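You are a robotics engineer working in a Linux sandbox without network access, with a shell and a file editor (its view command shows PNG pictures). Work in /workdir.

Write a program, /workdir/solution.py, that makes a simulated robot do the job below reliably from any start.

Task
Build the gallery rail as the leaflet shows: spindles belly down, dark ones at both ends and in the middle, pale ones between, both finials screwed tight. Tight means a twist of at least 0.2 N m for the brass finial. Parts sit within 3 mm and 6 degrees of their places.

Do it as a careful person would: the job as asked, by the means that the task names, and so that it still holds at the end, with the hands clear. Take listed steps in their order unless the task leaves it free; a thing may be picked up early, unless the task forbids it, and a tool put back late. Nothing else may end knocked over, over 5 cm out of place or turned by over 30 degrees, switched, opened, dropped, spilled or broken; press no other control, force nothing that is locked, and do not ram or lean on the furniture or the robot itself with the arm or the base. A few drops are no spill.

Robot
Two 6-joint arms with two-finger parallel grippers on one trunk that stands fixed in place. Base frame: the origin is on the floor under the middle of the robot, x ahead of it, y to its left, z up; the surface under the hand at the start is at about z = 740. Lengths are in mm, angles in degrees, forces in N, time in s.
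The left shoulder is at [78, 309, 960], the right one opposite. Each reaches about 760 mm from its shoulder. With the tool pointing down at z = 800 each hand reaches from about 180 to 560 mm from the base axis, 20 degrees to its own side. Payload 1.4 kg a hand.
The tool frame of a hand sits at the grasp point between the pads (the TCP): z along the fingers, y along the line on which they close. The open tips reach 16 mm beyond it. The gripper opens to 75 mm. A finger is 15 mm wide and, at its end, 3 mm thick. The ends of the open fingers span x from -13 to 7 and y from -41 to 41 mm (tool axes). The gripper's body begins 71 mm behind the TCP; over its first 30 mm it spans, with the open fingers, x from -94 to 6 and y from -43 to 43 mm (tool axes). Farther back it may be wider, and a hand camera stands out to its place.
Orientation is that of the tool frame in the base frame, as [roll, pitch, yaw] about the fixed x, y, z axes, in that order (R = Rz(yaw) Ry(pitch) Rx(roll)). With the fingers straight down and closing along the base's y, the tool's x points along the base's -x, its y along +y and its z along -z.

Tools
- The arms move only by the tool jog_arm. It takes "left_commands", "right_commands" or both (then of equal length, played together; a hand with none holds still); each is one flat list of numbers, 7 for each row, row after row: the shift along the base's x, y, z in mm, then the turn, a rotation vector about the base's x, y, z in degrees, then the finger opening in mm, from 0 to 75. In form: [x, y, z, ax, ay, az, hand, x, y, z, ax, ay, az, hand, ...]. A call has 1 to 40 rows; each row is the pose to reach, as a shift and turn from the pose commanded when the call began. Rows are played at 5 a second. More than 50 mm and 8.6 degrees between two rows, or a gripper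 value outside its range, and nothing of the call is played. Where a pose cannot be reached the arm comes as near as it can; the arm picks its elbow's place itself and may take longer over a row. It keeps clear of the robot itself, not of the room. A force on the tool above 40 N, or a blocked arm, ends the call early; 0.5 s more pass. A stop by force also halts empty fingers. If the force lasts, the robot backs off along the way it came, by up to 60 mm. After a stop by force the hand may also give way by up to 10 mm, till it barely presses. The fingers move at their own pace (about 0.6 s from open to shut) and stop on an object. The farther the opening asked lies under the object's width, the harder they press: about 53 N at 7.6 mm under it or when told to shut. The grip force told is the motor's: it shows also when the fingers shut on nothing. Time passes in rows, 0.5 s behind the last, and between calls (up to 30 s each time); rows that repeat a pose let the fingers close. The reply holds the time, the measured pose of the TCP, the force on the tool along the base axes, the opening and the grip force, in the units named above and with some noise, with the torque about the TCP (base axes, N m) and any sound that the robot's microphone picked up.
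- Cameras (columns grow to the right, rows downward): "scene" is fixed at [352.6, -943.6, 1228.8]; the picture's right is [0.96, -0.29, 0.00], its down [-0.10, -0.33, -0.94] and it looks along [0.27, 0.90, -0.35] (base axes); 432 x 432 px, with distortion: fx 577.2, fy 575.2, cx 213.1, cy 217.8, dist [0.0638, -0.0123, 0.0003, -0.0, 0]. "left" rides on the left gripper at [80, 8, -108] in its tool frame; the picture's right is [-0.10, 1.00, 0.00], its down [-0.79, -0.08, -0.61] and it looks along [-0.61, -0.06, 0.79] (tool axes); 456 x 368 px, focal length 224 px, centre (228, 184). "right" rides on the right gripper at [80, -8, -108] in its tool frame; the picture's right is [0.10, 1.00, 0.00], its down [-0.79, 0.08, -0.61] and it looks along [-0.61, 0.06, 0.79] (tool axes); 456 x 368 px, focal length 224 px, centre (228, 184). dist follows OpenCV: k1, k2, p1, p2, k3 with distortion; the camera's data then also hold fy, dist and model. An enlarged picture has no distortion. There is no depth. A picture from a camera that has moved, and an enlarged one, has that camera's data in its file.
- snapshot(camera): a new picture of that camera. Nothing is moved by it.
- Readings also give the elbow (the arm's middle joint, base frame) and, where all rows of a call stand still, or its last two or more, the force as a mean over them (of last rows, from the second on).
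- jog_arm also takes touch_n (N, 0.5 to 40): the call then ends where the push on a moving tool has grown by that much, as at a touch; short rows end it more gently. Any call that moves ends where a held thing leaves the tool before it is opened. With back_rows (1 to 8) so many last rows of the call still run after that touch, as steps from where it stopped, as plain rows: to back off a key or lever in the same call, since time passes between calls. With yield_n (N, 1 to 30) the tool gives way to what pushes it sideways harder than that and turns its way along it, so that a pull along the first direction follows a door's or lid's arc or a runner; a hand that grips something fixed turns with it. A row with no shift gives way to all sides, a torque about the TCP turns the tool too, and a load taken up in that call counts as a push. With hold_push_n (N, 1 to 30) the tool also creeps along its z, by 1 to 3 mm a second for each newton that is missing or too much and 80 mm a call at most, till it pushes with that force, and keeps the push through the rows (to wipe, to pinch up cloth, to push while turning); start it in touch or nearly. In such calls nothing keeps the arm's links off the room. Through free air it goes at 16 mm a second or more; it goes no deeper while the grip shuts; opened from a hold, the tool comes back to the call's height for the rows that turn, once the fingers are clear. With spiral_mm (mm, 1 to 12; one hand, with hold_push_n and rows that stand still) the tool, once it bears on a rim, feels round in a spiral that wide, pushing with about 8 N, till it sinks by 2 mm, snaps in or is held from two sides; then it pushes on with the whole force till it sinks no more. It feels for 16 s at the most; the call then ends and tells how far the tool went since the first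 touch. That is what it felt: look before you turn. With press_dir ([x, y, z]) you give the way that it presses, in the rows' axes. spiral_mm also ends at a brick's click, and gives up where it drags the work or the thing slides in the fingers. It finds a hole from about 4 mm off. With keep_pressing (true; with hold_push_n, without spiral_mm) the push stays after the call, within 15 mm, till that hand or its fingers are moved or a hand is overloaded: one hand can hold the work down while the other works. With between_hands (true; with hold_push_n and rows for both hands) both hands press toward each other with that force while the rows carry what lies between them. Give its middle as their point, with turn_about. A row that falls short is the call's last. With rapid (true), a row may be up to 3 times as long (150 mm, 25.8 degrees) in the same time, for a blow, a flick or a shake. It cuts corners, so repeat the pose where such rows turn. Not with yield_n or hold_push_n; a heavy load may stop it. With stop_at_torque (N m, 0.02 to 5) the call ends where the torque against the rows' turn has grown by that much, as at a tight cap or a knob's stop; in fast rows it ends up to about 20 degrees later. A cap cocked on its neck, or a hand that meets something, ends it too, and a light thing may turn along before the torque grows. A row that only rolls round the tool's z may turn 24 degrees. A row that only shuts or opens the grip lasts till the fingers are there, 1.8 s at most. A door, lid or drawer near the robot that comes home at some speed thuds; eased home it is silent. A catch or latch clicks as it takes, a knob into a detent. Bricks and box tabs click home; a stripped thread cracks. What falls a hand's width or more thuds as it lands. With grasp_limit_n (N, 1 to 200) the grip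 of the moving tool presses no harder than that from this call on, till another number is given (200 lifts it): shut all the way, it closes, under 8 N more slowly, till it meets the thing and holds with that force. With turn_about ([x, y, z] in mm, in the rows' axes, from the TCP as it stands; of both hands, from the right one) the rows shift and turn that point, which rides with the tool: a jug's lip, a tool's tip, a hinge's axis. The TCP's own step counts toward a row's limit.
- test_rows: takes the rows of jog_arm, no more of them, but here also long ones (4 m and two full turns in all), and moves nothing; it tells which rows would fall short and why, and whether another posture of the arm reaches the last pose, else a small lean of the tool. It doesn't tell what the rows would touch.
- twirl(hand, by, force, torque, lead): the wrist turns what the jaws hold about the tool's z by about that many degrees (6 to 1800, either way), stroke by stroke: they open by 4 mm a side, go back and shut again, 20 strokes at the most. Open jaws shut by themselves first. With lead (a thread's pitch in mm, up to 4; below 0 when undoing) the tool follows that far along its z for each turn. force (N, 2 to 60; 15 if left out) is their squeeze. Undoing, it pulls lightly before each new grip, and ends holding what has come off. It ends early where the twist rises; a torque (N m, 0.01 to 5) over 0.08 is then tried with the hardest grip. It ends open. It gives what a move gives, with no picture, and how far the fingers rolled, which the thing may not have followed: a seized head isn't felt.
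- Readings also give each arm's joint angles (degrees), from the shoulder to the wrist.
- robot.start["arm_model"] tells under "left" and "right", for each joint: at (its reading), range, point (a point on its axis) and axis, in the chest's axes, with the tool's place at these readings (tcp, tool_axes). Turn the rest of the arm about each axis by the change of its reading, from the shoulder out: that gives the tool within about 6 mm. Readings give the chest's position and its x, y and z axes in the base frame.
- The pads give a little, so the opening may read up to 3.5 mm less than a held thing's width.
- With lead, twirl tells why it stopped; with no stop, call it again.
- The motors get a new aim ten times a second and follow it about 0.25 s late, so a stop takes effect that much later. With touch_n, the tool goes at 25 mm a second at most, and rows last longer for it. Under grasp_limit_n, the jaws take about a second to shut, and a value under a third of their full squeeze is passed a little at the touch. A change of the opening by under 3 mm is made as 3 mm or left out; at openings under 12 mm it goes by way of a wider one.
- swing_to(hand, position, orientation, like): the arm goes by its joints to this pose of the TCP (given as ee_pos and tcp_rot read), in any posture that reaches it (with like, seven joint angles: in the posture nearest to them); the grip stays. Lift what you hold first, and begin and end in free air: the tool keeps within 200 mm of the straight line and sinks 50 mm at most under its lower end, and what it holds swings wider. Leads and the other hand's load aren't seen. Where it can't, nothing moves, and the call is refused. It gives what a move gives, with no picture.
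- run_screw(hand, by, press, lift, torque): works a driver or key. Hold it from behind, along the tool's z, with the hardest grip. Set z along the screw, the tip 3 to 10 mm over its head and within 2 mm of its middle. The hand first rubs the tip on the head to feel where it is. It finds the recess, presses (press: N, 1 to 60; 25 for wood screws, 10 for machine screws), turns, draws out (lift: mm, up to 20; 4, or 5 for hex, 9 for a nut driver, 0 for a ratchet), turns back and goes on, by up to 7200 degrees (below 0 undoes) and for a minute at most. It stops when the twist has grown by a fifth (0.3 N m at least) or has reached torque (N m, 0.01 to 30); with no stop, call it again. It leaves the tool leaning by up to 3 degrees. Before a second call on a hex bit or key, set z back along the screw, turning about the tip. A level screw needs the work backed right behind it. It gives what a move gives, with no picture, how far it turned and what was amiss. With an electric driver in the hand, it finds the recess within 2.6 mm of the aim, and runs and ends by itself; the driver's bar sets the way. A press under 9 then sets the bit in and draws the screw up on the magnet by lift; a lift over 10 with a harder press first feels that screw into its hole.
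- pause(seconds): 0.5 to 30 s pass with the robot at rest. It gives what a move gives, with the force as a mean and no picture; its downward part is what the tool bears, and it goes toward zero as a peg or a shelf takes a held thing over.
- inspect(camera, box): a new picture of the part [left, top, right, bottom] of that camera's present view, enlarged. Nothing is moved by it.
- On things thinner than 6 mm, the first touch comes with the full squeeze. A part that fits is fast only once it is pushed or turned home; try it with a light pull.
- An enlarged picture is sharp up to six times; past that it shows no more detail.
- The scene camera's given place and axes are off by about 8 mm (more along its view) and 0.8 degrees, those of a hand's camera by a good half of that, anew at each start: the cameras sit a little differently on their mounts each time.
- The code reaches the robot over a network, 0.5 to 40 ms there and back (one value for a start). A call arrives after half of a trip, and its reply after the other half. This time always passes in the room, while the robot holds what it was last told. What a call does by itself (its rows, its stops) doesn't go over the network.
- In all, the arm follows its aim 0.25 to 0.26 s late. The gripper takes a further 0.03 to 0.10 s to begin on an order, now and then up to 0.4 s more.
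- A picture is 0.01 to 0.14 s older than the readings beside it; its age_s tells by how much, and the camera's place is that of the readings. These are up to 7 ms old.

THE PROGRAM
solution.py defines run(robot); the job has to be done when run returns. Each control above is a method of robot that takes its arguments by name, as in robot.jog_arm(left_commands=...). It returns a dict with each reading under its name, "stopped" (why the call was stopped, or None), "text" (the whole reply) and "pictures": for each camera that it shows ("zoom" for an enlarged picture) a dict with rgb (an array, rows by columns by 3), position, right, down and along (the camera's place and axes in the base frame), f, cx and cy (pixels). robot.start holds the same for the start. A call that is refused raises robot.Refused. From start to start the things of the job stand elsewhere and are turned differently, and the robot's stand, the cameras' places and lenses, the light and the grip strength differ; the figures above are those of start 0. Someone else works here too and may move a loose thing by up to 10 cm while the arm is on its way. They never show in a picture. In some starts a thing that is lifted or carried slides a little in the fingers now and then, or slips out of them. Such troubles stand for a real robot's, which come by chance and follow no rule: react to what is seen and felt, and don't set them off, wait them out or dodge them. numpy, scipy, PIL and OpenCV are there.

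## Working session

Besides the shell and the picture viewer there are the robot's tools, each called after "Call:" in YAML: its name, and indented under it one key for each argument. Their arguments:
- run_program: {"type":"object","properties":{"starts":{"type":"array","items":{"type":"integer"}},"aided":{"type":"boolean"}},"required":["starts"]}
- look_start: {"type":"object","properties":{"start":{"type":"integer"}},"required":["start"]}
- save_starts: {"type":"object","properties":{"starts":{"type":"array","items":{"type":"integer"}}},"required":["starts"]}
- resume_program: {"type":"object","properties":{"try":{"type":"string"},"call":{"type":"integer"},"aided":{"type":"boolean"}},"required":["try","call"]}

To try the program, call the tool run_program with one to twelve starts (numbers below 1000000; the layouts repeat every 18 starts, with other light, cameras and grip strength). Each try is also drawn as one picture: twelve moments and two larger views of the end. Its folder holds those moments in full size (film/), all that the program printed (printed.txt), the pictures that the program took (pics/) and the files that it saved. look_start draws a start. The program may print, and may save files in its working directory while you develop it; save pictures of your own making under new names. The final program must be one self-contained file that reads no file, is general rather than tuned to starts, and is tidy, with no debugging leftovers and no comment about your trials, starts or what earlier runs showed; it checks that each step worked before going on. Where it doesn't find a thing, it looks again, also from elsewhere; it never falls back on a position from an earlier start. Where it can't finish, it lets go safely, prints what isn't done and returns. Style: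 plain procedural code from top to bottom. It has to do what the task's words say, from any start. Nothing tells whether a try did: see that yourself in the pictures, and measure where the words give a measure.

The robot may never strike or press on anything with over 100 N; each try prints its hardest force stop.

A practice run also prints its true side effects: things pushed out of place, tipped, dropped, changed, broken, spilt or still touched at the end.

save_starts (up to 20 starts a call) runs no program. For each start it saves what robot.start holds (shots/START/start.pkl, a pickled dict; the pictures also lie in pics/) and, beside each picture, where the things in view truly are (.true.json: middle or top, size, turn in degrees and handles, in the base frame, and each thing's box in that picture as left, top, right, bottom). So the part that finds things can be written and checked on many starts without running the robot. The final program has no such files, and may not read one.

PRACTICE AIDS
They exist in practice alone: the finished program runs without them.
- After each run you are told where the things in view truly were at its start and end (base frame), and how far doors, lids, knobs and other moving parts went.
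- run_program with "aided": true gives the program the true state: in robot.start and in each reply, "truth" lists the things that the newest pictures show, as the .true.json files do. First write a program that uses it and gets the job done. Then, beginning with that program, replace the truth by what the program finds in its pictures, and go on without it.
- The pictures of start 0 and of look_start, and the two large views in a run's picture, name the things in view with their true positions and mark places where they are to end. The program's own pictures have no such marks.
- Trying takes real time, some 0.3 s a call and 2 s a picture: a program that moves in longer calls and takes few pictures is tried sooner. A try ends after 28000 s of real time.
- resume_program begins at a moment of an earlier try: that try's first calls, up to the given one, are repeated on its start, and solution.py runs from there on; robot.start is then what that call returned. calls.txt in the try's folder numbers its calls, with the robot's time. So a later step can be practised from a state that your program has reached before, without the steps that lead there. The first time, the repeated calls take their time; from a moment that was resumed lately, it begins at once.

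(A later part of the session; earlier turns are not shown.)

```bash
cd /workdir && ls src dev && wc -l src/*.py && cat dev/build.sh dev/hook.py dev/full.py dev/ed.py
```

```text
dev:
build.sh
c1.py
c2.py
c3.py
c4.py
c5.py
c6.py
c7.py
e1.py
e2.py
e3.py
e4.py
e5.py
ed.py
exp_head.py
f1.py
fits.py
full.py
g1.py
h1.py
h2.py
h3.py
h4.py
hook.py
j1.py
j1a.py
j2.py
j3.py
kin.py
lay.py
lib.py
m1.py
m2.py
m3.py
m4.py
m5.py
m6.py
mont.py
p1.py
p2.py
p3.py
p4.py
p5.py
p6.py
prof.py
r1.py
r2.py
r3.py
r4.py
r5.py
refit.py
s1.py
s2.py
s3.py
s4.py
t1.py
t2.py
tab.py
x1.py
x2.py

src:
00_head.py
10_geom.py
20_edges.py
30_motion.py
40_calib.py
50_find.py
60_plan.py
70_skills.py
75_top.py
80_screw.py
90_main.py
   83 src/00_head.py
  136 src/10_geom.py
  237 src/20_edges.py
  177 src/30_motion.py
  290 src/40_calib.py
  278 src/50_find.py
  203 src/60_plan.py
  349 src/70_skills.py
   87 src/75_top.py
   88 src/80_screw.py
   90 src/90_main.py
 2018 total
#!/bin/bash
cd /workdir
if [ -n "$1" ]; then cat src/*.py dev/hook.py "$@" > solution.py; else cat src/*.py > solution.py; fi
python3 -c "compile(open('solution.py').read(),'s','exec')"

# ======== dev hooks
import pickle,time,traceback,sys,os,glob
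np.set_printoptions(precision=2,suppress=True,linewidth=200)
_OUT=open('out.txt','w'); VIEWS=[]; JOB={}
def log(*a):
    j=JOB.get('job'); print('[%5.0f c%d v%d]'%(j['reading']['time_s'] if j else 0,JOB.get('calls',0),len(VIEWS)),*a,file=_OUT,flush=True)
class Counted:
    def __init__(s,r): s.r=r; s.start=r.start; s.Refused=r.Refused
    def __getattr__(s,n):
        def f(**k):
            r=getattr(s.r,n)(**k)
            JOB['calls']=JOB.get('calls',0)+1
            if r.get('truth'): JOB['truth']=r['truth']
            extra=[l for l in r['text'].split('\n') if not l.startswith(('left_','right_','chest','time_s','taken','left joints','right joints','truth')) and 'times; it has' not in l]
            if extra or r.get('stopped'): log('   <',n,r.get('stopped'),'|'.join(extra)[:400])
            return r
        return f
_begin=begin
def begin(robot):
    JOB['job']=_begin(Counted(robot)); return JOB['job']
_look=look
def look(job,hand,box=None):
    v=_look(job,hand,box); v['n']=len(VIEWS); v['call']=JOB['calls']; w={k:x for k,x in v.items() if k!='rgb'}; w['load']=dict(job['load']); w['solids']=solids(job); VIEWS.append(w); return v
def dump(name='views.pkl',**extra):
    j=JOB['job']
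    pickle.dump(dict(views=VIEWS,arm=j['arm'],fits=FITS,**extra),open(name,'wb'))
def checkpoint(name):
    j=JOB['job']; state={k:x for k,x in j.items() if k!='robot'}; state['reading']={k:x for k,x in j['reading'].items() if k not in('pictures','truth')}
    pickle.dump(state,open('ck_%d.pkl'%JOB['calls'],'wb')); log('CHECKPOINT',name,JOB['calls'])
def restore(robot):
    """finds the checkpoint whose readings match robot.start"""
    for f in sorted(glob.glob('/workdir/runs/*/ck_*.pkl'),reverse=True):
        s=pickle.load(open(f,'rb'))
        if abs(s['reading']['time_s']-robot.start['time_s'])<0.5 and all(np.abs(np.subtract(s['reading'][h+'_ee_pos'],robot.start[h+'_ee_pos'])).max()<6 for h in HANDS):
            s['reading'].update(robot.start)
            s['robot']=Counted(robot); JOB['job']=s; JOB['calls']=int(f.split('ck_')[1][:-4]); log('restored',f); return s
    raise RuntimeError('no checkpoint')
FITS=[]
_fit_outline=fit_outline
def fit_outline(views,kind,pose,freedoms,others=()):
    r=_fit_outline(views,kind,pose,freedoms,others)
    caller=sys._getframe(1).f_code.co_name; c2=sys._getframe(2).f_code.co_name
    if 'n' in views[0] and c2 not in('survey','<genexpr>','calibrate'):
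        for v in views: FITS.append(dict(n=v['n'],camera=v['camera'],tool=v['tool'],beside=v.get('beside',[]),kind=kind,start=pose,pose=r[0],share=r[1],found=r[2],caller=caller,others=list(others),freedoms=freedoms))
        ref=0 if kind not in BOARD else np.clip((views[0]['tool'][0]-pose[0])@pose[1][:,0],-235,235)*np.eye(3)[0]
        log('    fit',caller,kind,'v%d'%views[0]['n'],'share %.2f n %d'%(r[1],r[2]),'moved',r[0][0]+r[0][1]@(ref+ZERO)-pose[0]-pose[1]@(ref+ZERO),'turn',turn_vector(r[0][1]@pose[1].T))
    return r
def desc(t): return '%s yaw %.0f pitch %.0f'%(t[0].round(1),heading(np.cross(t[1][:,1],UP)),pitch_of(t))
def traced(name,fmt):
    f=globals()[name]
    def g(*a,**k):
        log('>',name,fmt(*a,**k)); return f(*a,**k)
    globals()[name]=g
def show_things(job):
    for t in job['things']: log('  thing',t['kind'],t['colour'],None if t['pose'] is None else (t['pose'][0].round(1),'up' if upright(t['pose']) else 'LYING %.0f'%heading(t['pose'][1][:,2]),round(heading(t['pose'][1][:,0]))),'' if t['seen'] else 'UNSEEN','done' if t['seat'] else '')
_creep=creep; _play=play; TRACK=[]
def play(job,paths,**o):
    r=_play(job,paths,**o)
    if TRACK: TRACK[-1]()
    return r
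def creep(job,aims,end,tolerance,slack=0):
    rows=[]
    def f(): rows.append('|'.join('%.1f,%.1f,%.1f'%tuple(placed(here(job,h),p)-q) for h,(p,q) in aims.items()))
    f(); TRACK.append(f); TROWS[0]=rows
    try: r=_creep(job,aims,end,tolerance,slack)
    finally: TRACK.pop()
    log('    creep',end,r,len(rows),' '.join(rows),'lag',*['%.1f'%sag(job,h) for h in aims]); return r
TROWS=[[]]; _wiggle=wiggle
def wiggle(job,hands,radius):
    TROWS[0].append('W%.1f'%radius); return _wiggle(job,hands,radius)
_ease_up=ease_up
def ease_up(job,hands,height):
    rows=[]; p0={h:here(job,h)[0] for h in hands}
    def f(): rows.append('|'.join('%.1f,%.1f,%.1f'%tuple(here(job,h)[0]-p0[h]) for h in hands))
    TRACK.append(f)
    try: _ease_up(job,hands,height)
    finally: TRACK.pop()
    log('    ease_up',' '.join(rows))
_set_fingers=set_fingers
def set_fingers(job,openings,**o):
    before={h:here(job,h)[0] for h in openings}
    r=_set_fingers(job,openings,**o); log('    fingers',openings,[(before[h].round(1),(here(job,h)[0]-before[h]).round(1),gap(job,h),job['reading'][h+'_grip_force']) for h in openings]); return r
traced('take',lambda job,thing,plan:(plan['hand'],thing['kind'],thing['colour'],desc(plan['tool']),'->',desc(compose(plan['goal'],inverse(plan['held']))),round(plan['cost'],1)))
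VERBOSE=[0]
_play2=play
def play(job,paths,**o):
    r=_play2(job,paths,**o)
    if VERBOSE[0]:
        for h,path in paths.items():
            rp=read_pose(job,h); c=job['command'][h]; q=read_joints(job,h); qc,miss=solve_joints(job['arm'][h],c,q)
            log('      play',h,len(path),'cmd',c[0].round(1),'read-cmd',(rp[0]-c[0]).round(1),turn_vector(rp[1]@c[1].T).round(1),'q',np.array(job['reading'][h+'_joint angles']),'dq',(q-qc).round(2),'F',job['reading'][h+'_force'])
    return r

def after(name,f):
    g=globals()[name]
    def h(*a,**k):
        r=g(*a,**k); f(r,*a,**k); return r
    globals()[name]=h
_Tinit=Trouble.__init__
def _init(s,*a): log('TROUBLE',*a,'@',' < '.join(f.name for f in traceback.extract_stack()[-2:-9:-1] if f.name not in('h','g'))); _Tinit(s,*a)
Trouble.__init__=_init
after('take_stock',lambda r,job:(show_things(job),checkpoint('stock')))
after('look_round',lambda r,job,*a:(show_things(job),checkpoint('round')))
after('draw_near',lambda r,job:checkpoint('drawn'))
after('fit_part',lambda r,job,k:checkpoint(k))
after('fit_top',lambda r,job:checkpoint('top'))
after('screw_down',lambda r,job,f:(log('TIGHT turns %.2f'%f['turns']),checkpoint('tight')))
def _rolled(r,job,hand,centre,yaw,step,**o):
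    if step<0: rd=job['reading']; log('    roll',step,'stop' if r else '','miss',(here(job,hand)[0]-centre).round(1),'centre',centre.round(1),'yaw %.1f'%yaw_of(here(job,hand)),'T',rd[hand+'_ft_torque'][2])
after('roll',_rolled)
_fit_resting=fit_resting
def fit_resting(views,kind,colour,pose,known,search,turning=0):
    r=_fit_resting(views,kind,colour,pose,known,search,turning); c=sys._getframe(1).f_code.co_name
    if c in('look_again','survey','find_in_seats') or sys._getframe(2).f_code.co_name=='fit_part': log('    resting',c,kind,colour,'fit %.2f'%r[1])
    return r
_run=run
def run(robot):
    try: _run(robot)
    except Exception: log(traceback.format_exc()); print('CRASH',traceback.format_exc()[-300:])
    dump()

def sub(f,a,b):
    f='/workdir/src/'+f if not f.startswith(('/','dev/')) else f
    s=open(f).read(); assert s.count(a)==1,(f,a[:60],s.count(a)); open(f,'w').write(s.replace(a,b))
def func(f,name,new):
    """replace a whole top-level function"""
    import re
    f='/workdir/src/'+f; s=open(f).read()
    m=re.search(r'^def %s\(.*?(?=^\n\n|\Z)'%name,s,re.S|re.M); assert m,name
    open(f,'w').write(s[:m.start()]+new.strip('\n')+'\n'+s[m.end():])
```

```bash
cd /workdir && cat src/00_head.py src/10_geom.py src/20_edges.py
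```

```text
"""Builds the gallery rail: posts, spindles, top rail and finials, in the leaflet's order.

The arms' readings are off by some degrees, so each arm is first calibrated on the holes of the
two rails. All parts are then found, gripped and set in by fitting their outlines to pictures
from the hand cameras. Lengths are in mm, angles in degrees; a pose is (position, rotation).
"""
import itertools

import cv2
import numpy as np
from scipy import ndimage
from scipy.spatial.transform import Rotation

# ---------------------------------------------------------------- the kit and the robot

TABLE = 740.0
RAIL_LENGTH = 470.0
PITCH = 430.0 / 9
ROD_AT = 215.0
SOCKETS = (np.arange(8) - 3.5) * PITCH
DARK, PALE = "red", "tan"
PATTERN = [DARK, PALE, PALE, DARK, DARK, PALE, PALE, DARK]
BLOCK_SLOTS = (np.arange(4) - 1.5) * 44.0
TENON = 12.0
RAILS = ("bottom", "top")
# Length, width and height of the boards, and the places and radii of their holes.
BOARD = {"bottom": (RAIL_LENGTH, 50.0, 20.0), "top": (RAIL_LENGTH, 32.0, 14.0), "block": (180.0, 56.0, 22.0)}
HOLES = {"bottom": [(s, 4.3) for s in SOCKETS],
         "top": [(-ROD_AT, 3.5)] + [(s, 4.3) for s in SOCKETS] + [(ROD_AT, 3.5)],
         "block": []}
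# Turned parts as (height, radius) from the lower end up.
PROFILE = {
    "spindle": [(0, 2.2), (2, 4), (12, 4), (12, 8), (20, 8), (23.5, 5.2), (33, 8.9), (36, 8.9), (56, 4.7), (61.3, 4.6),
                (63.5, 6.7), (64.7, 6.7), (67, 4.7), (70, 7), (82, 7), (82, 4), (92, 4), (94, 2.2)],
    "post": [(0, 12), (16, 12), (22, 9.5), (27, 12), (43, 12), (48, 9.5), (54, 12), (70, 12)],
    "finial": [(0, 8.5), (12.5, 8.5), (16.8, 12.5), (27, 12.5), (35, 2.5)],
    "rod": [(0, 2.9), (95, 2.9)]}
# A post with its rod standing out of it.
PROFILE["stem"] = PROFILE["post"] + [(70, 2.9), (95, 2.9)]

# At what height a part is gripped, and its radius there.
GRIP_AT = {"spindle": 77.0, "post": 56.0, "finial": 23.0, "rod": 62.0}
GRIP_RADIUS = {"spindle": 7.0, "post": 12.0, "finial": 13.0, "rod": 3.0, "top": 16.0}
# The bottom rail is worked on at this distance, where a hand can stand upright over its rods.
WORK_X = 435.0
RAILS_APART = 95.0
# Kind, colour and number of all things, in the order in which they are looked for.
KIT = [("bottom", "red", 1), ("top", "red", 1), ("block", "tan", 2), ("spindle", DARK, 4), ("spindle", PALE, 4),
       ("post", "red", 2), ("finial", "brass", 2)]
# Where the parts belong: kind, colour, place along the bottom rail, height over the table, and how deep they go in.
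SEATS = ([("post", "red", side * ROD_AT, 20.0, 95.0) for side in (1, -1)]
         + [("spindle", colour, place, 8.0, TENON) for colour, place in zip(PATTERN, SOCKETS)]
         + [("top", "red", 0.0, 90.0, 25.0)]
         + [("finial", "brass", side * ROD_AT, 110.0, 5.0) for side in (1, -1)])
# A finial that is set on its rod is this many turns from home. It is tightened to this twist, in N m.
FINIAL_TURNS, TWIST = 6.0, 0.36
# The part of the table that is searched, in cells, and the share of an outline that proves a thing.
CELL = 3.0
PLAN = np.array(np.meshgrid(np.arange(170, 880, CELL), np.arange(-640, 640, CELL), indexing="ij"))
GOOD_FIT = 0.45

HANDS = ("left", "right")
SIDE = {"left": 1, "right": -1}
OTHER = {"left": "right", "right": "left"}
JOINTS = [0, 1, 3, 4, 5, 6]
LINK_MASS = [1.47, 0.98, 0.47, 0.4, 0.7]
# Half the backlash of the first joint and of the wrist's middle joint.
BASE_PLAY, WRIST_PLAY = 0.07, 0.12
# A finger's outline as (tool z, thickness, reach toward the tool's -x).
FINGER = [(15.5, 2.9, 4), (6, 4.6, 11), (-12, 7.6, 20), (-30, 15, 36), (-48, 23, 62), (-62, 23, 94)]
# The gripper's body, the wrist and the camera, as boxes (low corner, high corner) in the tool's frame.
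HAND_BOXES = np.array([[[-94, -62, -105], [8, 62, -62]], [[-94, -50, -215], [8, 50, -105]],
                       [[0, -24, -150], [100, 24, -92]]], float)
# Nothing on the table reaches up to this height.
CLEAR = 868.0
UP = np.array([0.0, 0.0, 1.0])
ZERO = np.zeros(3)


class Trouble(Exception):
    """A step that went wrong."""


# ---------------------------------------------------------------- geometry and kinematics

def turn(vector):
    return cv2.Rodrigues(np.radians(np.asarray(vector, float)))[0]


def turn_vector(rotation):
    return Rotation.from_matrix(rotation).as_rotvec(degrees=True)


def unit(v):
    return v / (np.linalg.norm(v, axis=-1, keepdims=True) + 1e-12)


def yawed(angle):
    return turn([0, 0, angle])


def heading(v):
    return np.degrees(np.arctan2(v[1], v[0]))


def wrap(angle, period=360):
    return (angle + period / 2) % period - period / 2


def tool_rotation(yaw, pitch):
    """Fingers down, then leant forward by pitch, with 'forward' at the heading yaw."""
    return yawed(yaw) @ turn([0, -pitch, 0]) @ np.diag([-1.0, 1.0, -1.0])


def shortest_turn(a, b):
    """The rotation that takes the direction a to the direction b."""
    axis = np.cross(a, b)
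    return turn(unit(axis) * np.degrees(np.arctan2(np.linalg.norm(axis), a @ b)))


def compose(a, b):
    return a[0] + a[1] @ b[0], a[1] @ b[1]


def placed(pose, points):
    return pose[0] + points @ pose[1].T


def inverse(a):
    return -a[1].T @ a[0], a[1].T


def shifted(pose, shift):
    return pose[0] + np.asarray(shift, float), pose[1]


def read_arm(start, hand):
    """The arm's model, its camera's mount and its still unknown errors."""
    model, picture = start["arm_model"][hand], start["pictures"][hand]
    chest = np.array(start["chest position"], float)
    tool = np.array(model["tcp"]) + chest, Rotation.from_matrix(np.array(model["tool_axes"]).T).as_matrix()
    return {"at": np.array(model["at"])[JOINTS], "range": np.array(model["range"])[JOINTS], "tool": tool,
            "points": np.array(model["point"])[JOINTS] + chest, "axes": unit(np.array(model["axis"])[JOINTS]),
            "mount": compose(inverse(tool), picture_pose(picture)), "errors": ERROR_MEAN.copy(), "f": picture["f"],
            "centre": np.array([picture["cx"], picture["cy"]]), "size": np.array(np.shape(picture["rgb"])[1::-1])}


def picture_pose(picture):
    axes = np.array([picture["right"], picture["down"], picture["along"]], float).T
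    return np.array(picture["position"], float), Rotation.from_matrix(axes).as_matrix()


def forward(arm, q):
    """The tool's pose and each joint's point and axis at the joint angles q."""
    shift, rotation, points, axes = ZERO, np.eye(3), [], []
    for point, axis, angle in zip(arm["points"], arm["axes"], q - arm["at"]):
        points.append(shift + rotation @ point)
        axes.append(rotation @ axis)
        step = turn(axis * angle)
        shift, rotation = shift + rotation @ (point - step @ point), rotation @ step
    return compose((shift, rotation), arm["tool"]), np.array(points), np.array(axes)


def solve_joints(arm, pose, q=None):
    """The joint angles for a pose, and how far they fall short of it."""
    q = np.array(arm["at"] if q is None else q, float)
    for _ in range(40):
        (p, rotation), points, axes = forward(arm, q)
        miss = np.r_[pose[0] - p, 3 * turn_vector(pose[1] @ rotation.T)]
        jacobian = np.vstack([np.radians(np.cross(axes, p - points)).T, 3 * axes.T])
        step = np.linalg.solve(jacobian.T @ jacobian + 0.02 * np.eye(6), jacobian.T @ miss)
        new = np.clip(q + step * min(1, 25 / (np.abs(step).max() + 1e-9)), *arm["range"].T)
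        if np.abs(new - q).max() < 0.002:
            break
        q = new
    return q, np.linalg.norm(miss)


# An arm's errors: 6 joint offsets, 4 sags per N m, the base's shift and tilt, the camera's shift and turn.
ERROR_MEAN = np.r_[np.zeros(6), 0.06, 0.05, 0.35, 0.5, np.zeros(11)]
ERROR_SPREAD = np.r_[1, 1.2, 1.2, 3.5, 3, 3, 0.04, 0.06, 0.15, 0.4, 15, 6, 4, 0.3, 0.3, 4, 4, 4, 0.5, 0.5, 0.5]


def gravity_torques(arm, q):
    (_, rotation), points, axes = forward(arm, q)
    centres = np.array([(points[1] + points[2]) / 2, (points[2] + points[3]) / 2, points[3], points[4],
                        points[5] + 50 * rotation[:, 2]])
    weights = np.outer(LINK_MASS, -0.00981 * UP)
    return np.array([np.cross(centres[i - 1:] - points[i], weights[i - 1:]).sum(0) @ axes[i] for i in range(1, 5)])


def joint_errors(arm, q):
    torques = gravity_torques(arm, q)
    return arm["errors"][:6] + np.r_[0, arm["errors"][6:10] * torques, 0] + np.eye(6)[4] * WRIST_PLAY * np.tanh(torques[3] / 0.03)


def base_error(arm):
    tilt = turn(np.r_[arm["errors"][13:15], 0])
    return arm["errors"][10:13] + arm["points"][0] - tilt @ arm["points"][0], tilt


def true_tool(arm, q):
    """Where the tool truly is when its motors read q."""
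    return compose(base_error(arm), forward(arm, q + joint_errors(arm, q))[0])


def true_mount(arm):
    return compose(arm["mount"], (arm["errors"][15:18], turn(arm["errors"][18:21])))


def joints_for(arm, pose, q=None):
    """The motor angles that bring the tool truly to a pose, and their room to the joints' ends."""
    free = dict(arm, range=arm["range"] + [-8, 8])
    q, miss = solve_joints(free, compose(inverse(base_error(arm)), pose), q)
    q = q - joint_errors(arm, q - joint_errors(arm, q))
    low, high = arm["range"].T + [[0, 0, 22, 0, 0, 0], [0, 0, 0, 0, 0, 0]]
    return q, min((q - low).min(), (high - q).min()) if miss < 0.3 else -10 - miss


# ---------------------------------------------------------------- outlines and edge fitting

def project(view, points):
    """Pixel places of points, and their depths."""
    local = (points - view["camera"][0]) @ view["camera"][1]
    depth = np.maximum(local[..., 2:], 1.0)
    return local[..., :2] / depth * view["f"] + view["centre"], depth[..., 0]


def on_plane(view, pixels, height):
    """Where the rays through these pixels meet a level plane."""
    rays = np.c_[(pixels - view["centre"]) / view["f"], np.ones(len(pixels))] @ view["camera"][1].T
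    return view["camera"][0] + rays * ((height - view["camera"][0][2]) / np.minimum(rays[:, 2], -1e-3))[:, None]


def sample(image, pixels):
    """Bilinear values of an image at pixel places; zero outside it."""
    flat = pixels.reshape(-1, 2).astype(np.float32)
    grid = np.pad(flat, ((0, -len(flat) % 256 or 256), (0, 0))).reshape(-1, 256, 2)
    values = cv2.remap(image, grid, None, cv2.INTER_LINEAR)
    return values.reshape(-1, *image.shape[2:])[:len(flat)].reshape(*pixels.shape[:-1], *image.shape[2:])


def finger_corners(gap, side):
    return np.array([[x, side * (gap / 2 + y), z] for z, thick, reach in FINGER
                     for x, y in ((6, 0), (6, thick), (-reach, 0), (-reach, 0.6 * thick))])


def free_mask(view):
    """1 where the picture isn't covered by the gripper itself, or by the other one if that is beside it."""
    if "free" not in view:
        mask = np.ones(view["rgb"].shape[:2], np.uint8)
        for tool, opening in [(view["tool"], view["gap"])] + view.get("beside", []):
            pieces = [np.array(list(itertools.product((-94, 9), (-64, 64), (-130, -61))), float)]
            for side in (-1, 1):
                corners = finger_corners(opening, side)
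                pieces += [corners[i:i + 8] for i in range(0, len(corners) - 4, 4)]
            for piece in pieces:
                pixels = project(view, tool[0] + piece @ tool[1].T)[0]
                cv2.fillConvexPoly(mask, cv2.convexHull(np.clip(pixels, -9000, 9000).round().astype(np.int32)), 0)
        grow = 2 * int(1 + view["f"] / 250) + 1
        view["free"] = cv2.erode(mask, np.ones((grow, grow), np.uint8), borderValue=0).astype(np.float32)
    return view["free"]


def edge_tensor(view, blur):
    """Products of the colour gradients (xx, xy, yy), weighing hue more than shade."""
    if ("edges", blur) not in view:
        sharp, soft = (cv2.GaussianBlur(view["rgb"].astype(np.float32), (0, 0), size) for size in (blur, blur + 3))
        mix = np.array([[1.6, 2, 1 / 3], [0, -2, 1 / 3], [-1.6, 0, 1 / 3]], np.float32)
        dx, dy = ((cv2.Scharr(sharp, -1, *way, scale=(blur + 0.5) / 32) / (soft + 20)) @ mix for way in ((1, 0), (0, 1)))
        view["edges", blur] = np.dstack([(dx * dx).sum(2), (dx * dy).sum(2), (dy * dy).sum(2)])
    return view["edges", blur]


def edge_response(view, blur, pixels, normals):
    """The strength of the edge across each normal, and how much (0 to 1) it looks like an outline."""
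    xx, xy, yy = np.moveaxis(sample(edge_tensor(view, blur), pixels), -1, 0)
    nx, ny = normals[..., 0], normals[..., 1]
    across = np.maximum(xx * nx * nx + 2 * xy * nx * ny + yy * ny * ny, 0)
    return np.sqrt(across), across / (across + 5 * np.maximum(xx + yy - across, 0) + 0.03 ** 2)


def turned_outline(kind, eye):
    """Points and tangents of a turned part's outline, seen from eye; all in the part's own frame."""
    profile = np.array(PROFILE[kind], float)
    closed = np.vstack([[profile[0, 0], 0], profile, [profile[-1, 0], 0]])
    away, toward = np.hypot(eye[0], eye[1]) + 1e-6, np.arctan2(eye[1], eye[0])
    dh, dr = np.diff(closed, axis=0).T
    grazing = (closed[:-1, 1] * dh + dr * (eye[2] - closed[:-1, 0])) / (away * np.maximum(dh, 1e-6))
    angles = np.arccos(np.clip(grazing, -1, 1))
    rows = []
    for i, (h, r) in enumerate(closed[:-1]):
        if abs(grazing[i]) < 1:
            count = max(1, int(np.hypot(dh[i], dr[i]) / 1.2))
            rows += [(h + t * dh[i], r + t * dr[i], angles[i], dh[i], dr[i], 0) for t in (np.arange(count) + 0.5) / count]
        if i and dh[i - 1] * dr[i] < dh[i] * dr[i - 1]:
            count = int(abs(angles[i] - angles[i - 1]) * r / 0.8 + 0.5)
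            rows += [(h, r, angles[i - 1] + (k + 0.5) / count * (angles[i] - angles[i - 1]), 0, 0, 1) for k in range(count)]
    h, r, angle, up, out, around = np.tile(np.array(rows), (2, 1)).T
    angle = toward + angle * np.repeat([1, -1], len(rows))
    cos, sin = np.cos(angle), np.sin(angle)
    points = np.c_[r * cos, r * sin, h]
    tangents = unit(np.c_[out * cos - around * sin, out * sin + around * cos, up])
    seen = ~hidden_by_turned(kind, points, eye, -0.12)
    return points[seen], tangents[seen]


def hidden_by_turned(kind, points, eye, grow):
    """Whether a turned part, grown by some mm, lies between points and the eye (in the part's frame)."""
    heights, radii = np.array(PROFILE[kind], float).T
    rays = unit(eye - points)
    nearest = np.clip(-(points[:, :2] * rays[:, :2]).sum(1) / ((rays[:, :2] ** 2).sum(1) + 1e-9), 0, 300)
    steps = np.maximum(nearest[:, None] + np.arange(-30, 40, 1.5), 0.7)
    path = points[:, None] + steps[..., None] * rays[:, None]
    radius = np.interp(path[..., 2], heights + 1e-6 * np.arange(len(heights)), radii + grow, -1, -1)
    return (np.hypot(path[..., 0], path[..., 1]) < radius).any(1)


def board_outline(kind, eye):
    """Points and tangents of a board's top edges, its upright corners and the rims of its holes."""
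    length, width, height = BOARD[kind]
    corners = np.array([[1, 1, 0], [-1, 1, 0], [-1, -1, 0], [1, -1, 0]]) * [length / 2, width / 2, 0]
    lines, facing = [], []
    for a, b in zip(corners, np.roll(corners, -1, 0)):
        lines.append((a + height * UP, b + height * UP))
        facing.append((eye - a) @ unit(a + b) > 0)
    lines += [(a, a + height * UP) for i, a in enumerate(corners) if facing[i] != facing[i - 1]]
    points, tangents = [], []
    for a, b in lines:
        size = np.linalg.norm(b - a)
        count = int(size / (4 if size > 100 else 2))
        points.append(a + np.outer((np.arange(count) + 0.5) / count, b - a))
        tangents.append(np.tile(unit(b - a), (count, 1)))
    angle = np.linspace(0, 2 * np.pi, 20, endpoint=False)
    for place, radius in HOLES[kind]:
        points.append(np.c_[place + radius * np.cos(angle), radius * np.sin(angle), np.full(20, height)])
        tangents.append(np.c_[-np.sin(angle), np.cos(angle), np.zeros(20)])
    return np.vstack(points), np.vstack(tangents)


def fingertip_outline(side):
    """Points and tangents along the end of a fully open finger, in the tool's frame."""
    corners = np.array([[5, 44.1, -6], [5, 40.3, 15.5], [5, 38.0, 15.5], [5, 36.6, 10]]) * [1, side, 1]
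    lines = [(a, b, (np.arange(n) + 1) / (n + 1)) for a, b, n in zip(corners, corners[1:], (24, 7, 6))]
    return (np.vstack([a + np.outer(t, b - a) for a, b, t in lines]),
            np.vstack([np.tile(unit(b - a), (len(t), 1)) for a, b, t in lines]))


def hidden_by(kind, pose, points, eye):
    """Whether a part at a pose lies between points and the eye."""
    points, eye = (points - pose[0]) @ pose[1], (eye - pose[0]) @ pose[1]
    if kind in PROFILE:
        return hidden_by_turned(kind, points, eye, 1.0)
    length, width, height = BOARD[kind]
    ends = [(np.array(corner) - points) / (eye - points + 1e-9)
            for corner in ([-length / 2 - 1, -width / 2 - 1, 0], [length / 2 + 1, width / 2 + 1, height])]
    enter, leave = np.minimum(*ends).max(1), np.maximum(*ends).min(1)
    return (enter < leave) & (leave > 0.01) & (enter < 1)


def visible_outline(view, kind, pose, others):
    """The outline's points that the view shows, and the outline's normals there in the picture."""
    eye = view["camera"][0]
    if kind in (-1, 1):
        points, tangents = fingertip_outline(kind)
    else:
        points, tangents = (turned_outline if kind in PROFILE else board_outline)(kind, (eye - pose[0]) @ pose[1])
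    points, tangents = pose[0] + points @ pose[1].T, tangents @ pose[1].T
    pixels, depth = project(view, points)
    seen = (depth > 20) & ((sample(free_mask(view), pixels) > 0.9) | (kind in (-1, 1)))
    for other, other_pose in others:
        if seen.any():
            seen[seen] = ~hidden_by(other, other_pose, points[seen], eye)
    along = unit(project(view, points + 0.1 * tangents)[0] - pixels)
    return points[seen], np.c_[along[:, 1], -along[:, 0]][seen]


def slide(direction, spread, search=0):
    """A freedom of a fitted part: a shift, with its expected size and the range that is searched."""
    return {"shift": np.asarray(direction, float), "axis": ZERO, "about": ZERO, "spread": spread, "search": search}


def swivel(axis, about, spread, search=0):
    """A freedom of a fitted part: a turn about a point."""
    return {"shift": ZERO, "axis": np.asarray(axis, float), "about": about, "spread": spread, "search": search}


def displaced(pose, freedoms, amounts):
    for freedom, amount in zip(freedoms[::-1], amounts[::-1]):
        rotation = turn(freedom["axis"] * amount)
        pose = compose((freedom["shift"] * amount + freedom["about"] - rotation @ freedom["about"], rotation), pose)
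    return pose


def motions(points, freedoms, amounts):
    """How each point moves for one unit of each freedom."""
    shift = sum(f["shift"] * a for f, a in zip(freedoms, amounts))
    return np.array([f["shift"] + np.radians(np.cross(f["axis"], points - f["about"] - shift)) for f in freedoms])


def search_outline(views, kind, pose, freedoms, others):
    """The amounts of the freedoms, out of a grid, at which the outline lies best on edges."""
    none = np.zeros(len(freedoms))
    parts = [(view, *visible_outline(view, kind, pose, others)) for view in views]
    parts = [(view, points[::1 + len(points) // 150], normals[::1 + len(points) // 150])
             for view, points, normals in parts if len(points) > 3]
    if not parts:
        return none
    rates = np.max([np.linalg.norm(project(view, points + motions(points, freedoms, none))[0]
                                   - project(view, points)[0], axis=2).mean(1) for view, points, _ in parts], axis=0)
    ranges = np.array([f["search"] for f in freedoms], float)
    step = 2.5
    while np.prod(2 * np.ceil(ranges * rates / step) + 1) > 6000:
        step *= 1.2
    grid = np.array(list(itertools.product(*[np.linspace(-r, r, 2 * int(np.ceil(r * rate / step)) + 1)
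                                             for r, rate in zip(ranges, rates)])))
    score = 0
    for view, points, normals in parts:
        pixels = project(view, points + np.tensordot(grid, motions(points, freedoms, none), 1))[0]
        score = score + edge_response(view, max(1.5, round(step / 2)), pixels, normals)[1].sum(1)
    return grid[np.argmax(score * (1 - 0.04 * ((grid / (ranges + 1e-9)) ** 2).sum(1)))]


def edge_offsets(view, pixels, normals, reach):
    """For each outline point the way to the best edge along its normal, and that edge's quality."""
    offsets = np.arange(-reach, reach + 0.1, 0.5)
    strength, quality = edge_response(view, 1.0, pixels[:, None] + offsets[:, None] * normals[:, None], normals[:, None])
    peak = (strength[:, 1:-1] >= strength[:, :-2]) & (strength[:, 1:-1] > strength[:, 2:])
    merit = peak * (quality * np.sqrt(strength) * np.exp(-0.5 * (offsets / (0.7 * reach)) ** 2))[:, 1:-1]
    rows, best = np.arange(len(pixels)), merit.argmax(1) + 1
    low, mid, high = (strength[rows, np.clip(best + k, 0, len(offsets) - 1)] for k in (-2, 0, 2))
    between = np.clip(0.5 * (low - high) / np.minimum(low - 2 * mid + high, -1e-9), -0.5, 0.5)
    return offsets[best] + between, quality[rows, best] * (merit.max(1) > 0)


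def fit_outline(views, kind, pose, freedoms, others=()):
    """Fits a part to the views' edges. Gives its pose, the share of its outline found, and the points found."""
    amounts = search_outline(views, kind, pose, freedoms, others)
    prior = np.diag([f["spread"] ** -2.0 for f in freedoms])
    found = total = 0
    for reach in (7, 5, 4, 3, 3, 2.5, 2.5):
        normal, right, found, total = prior.copy(), -prior @ amounts, 0, 0
        for view in views:
            points, normals = visible_outline(view, kind, displaced(pose, freedoms, amounts), others)
            if len(points):
                pixels = project(view, points)[0]
                offsets, quality = edge_offsets(view, pixels, normals, reach)
                rates = ((project(view, points + 0.01 * motions(points, freedoms, amounts))[0] - pixels) * normals).sum(2) * 100
                weights = quality / (1 + (offsets / (0.3 * reach)) ** 2) ** 2
                normal += (rates * weights) @ rates.T
                right += (rates * weights) @ offsets
                found, total = found + ((quality > 0.4) & (np.abs(offsets) < 1.5)).sum(), total + len(points)
        amounts = amounts + np.linalg.solve(normal, right)
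    return displaced(pose, freedoms, amounts), found / max(total, 1), found
```

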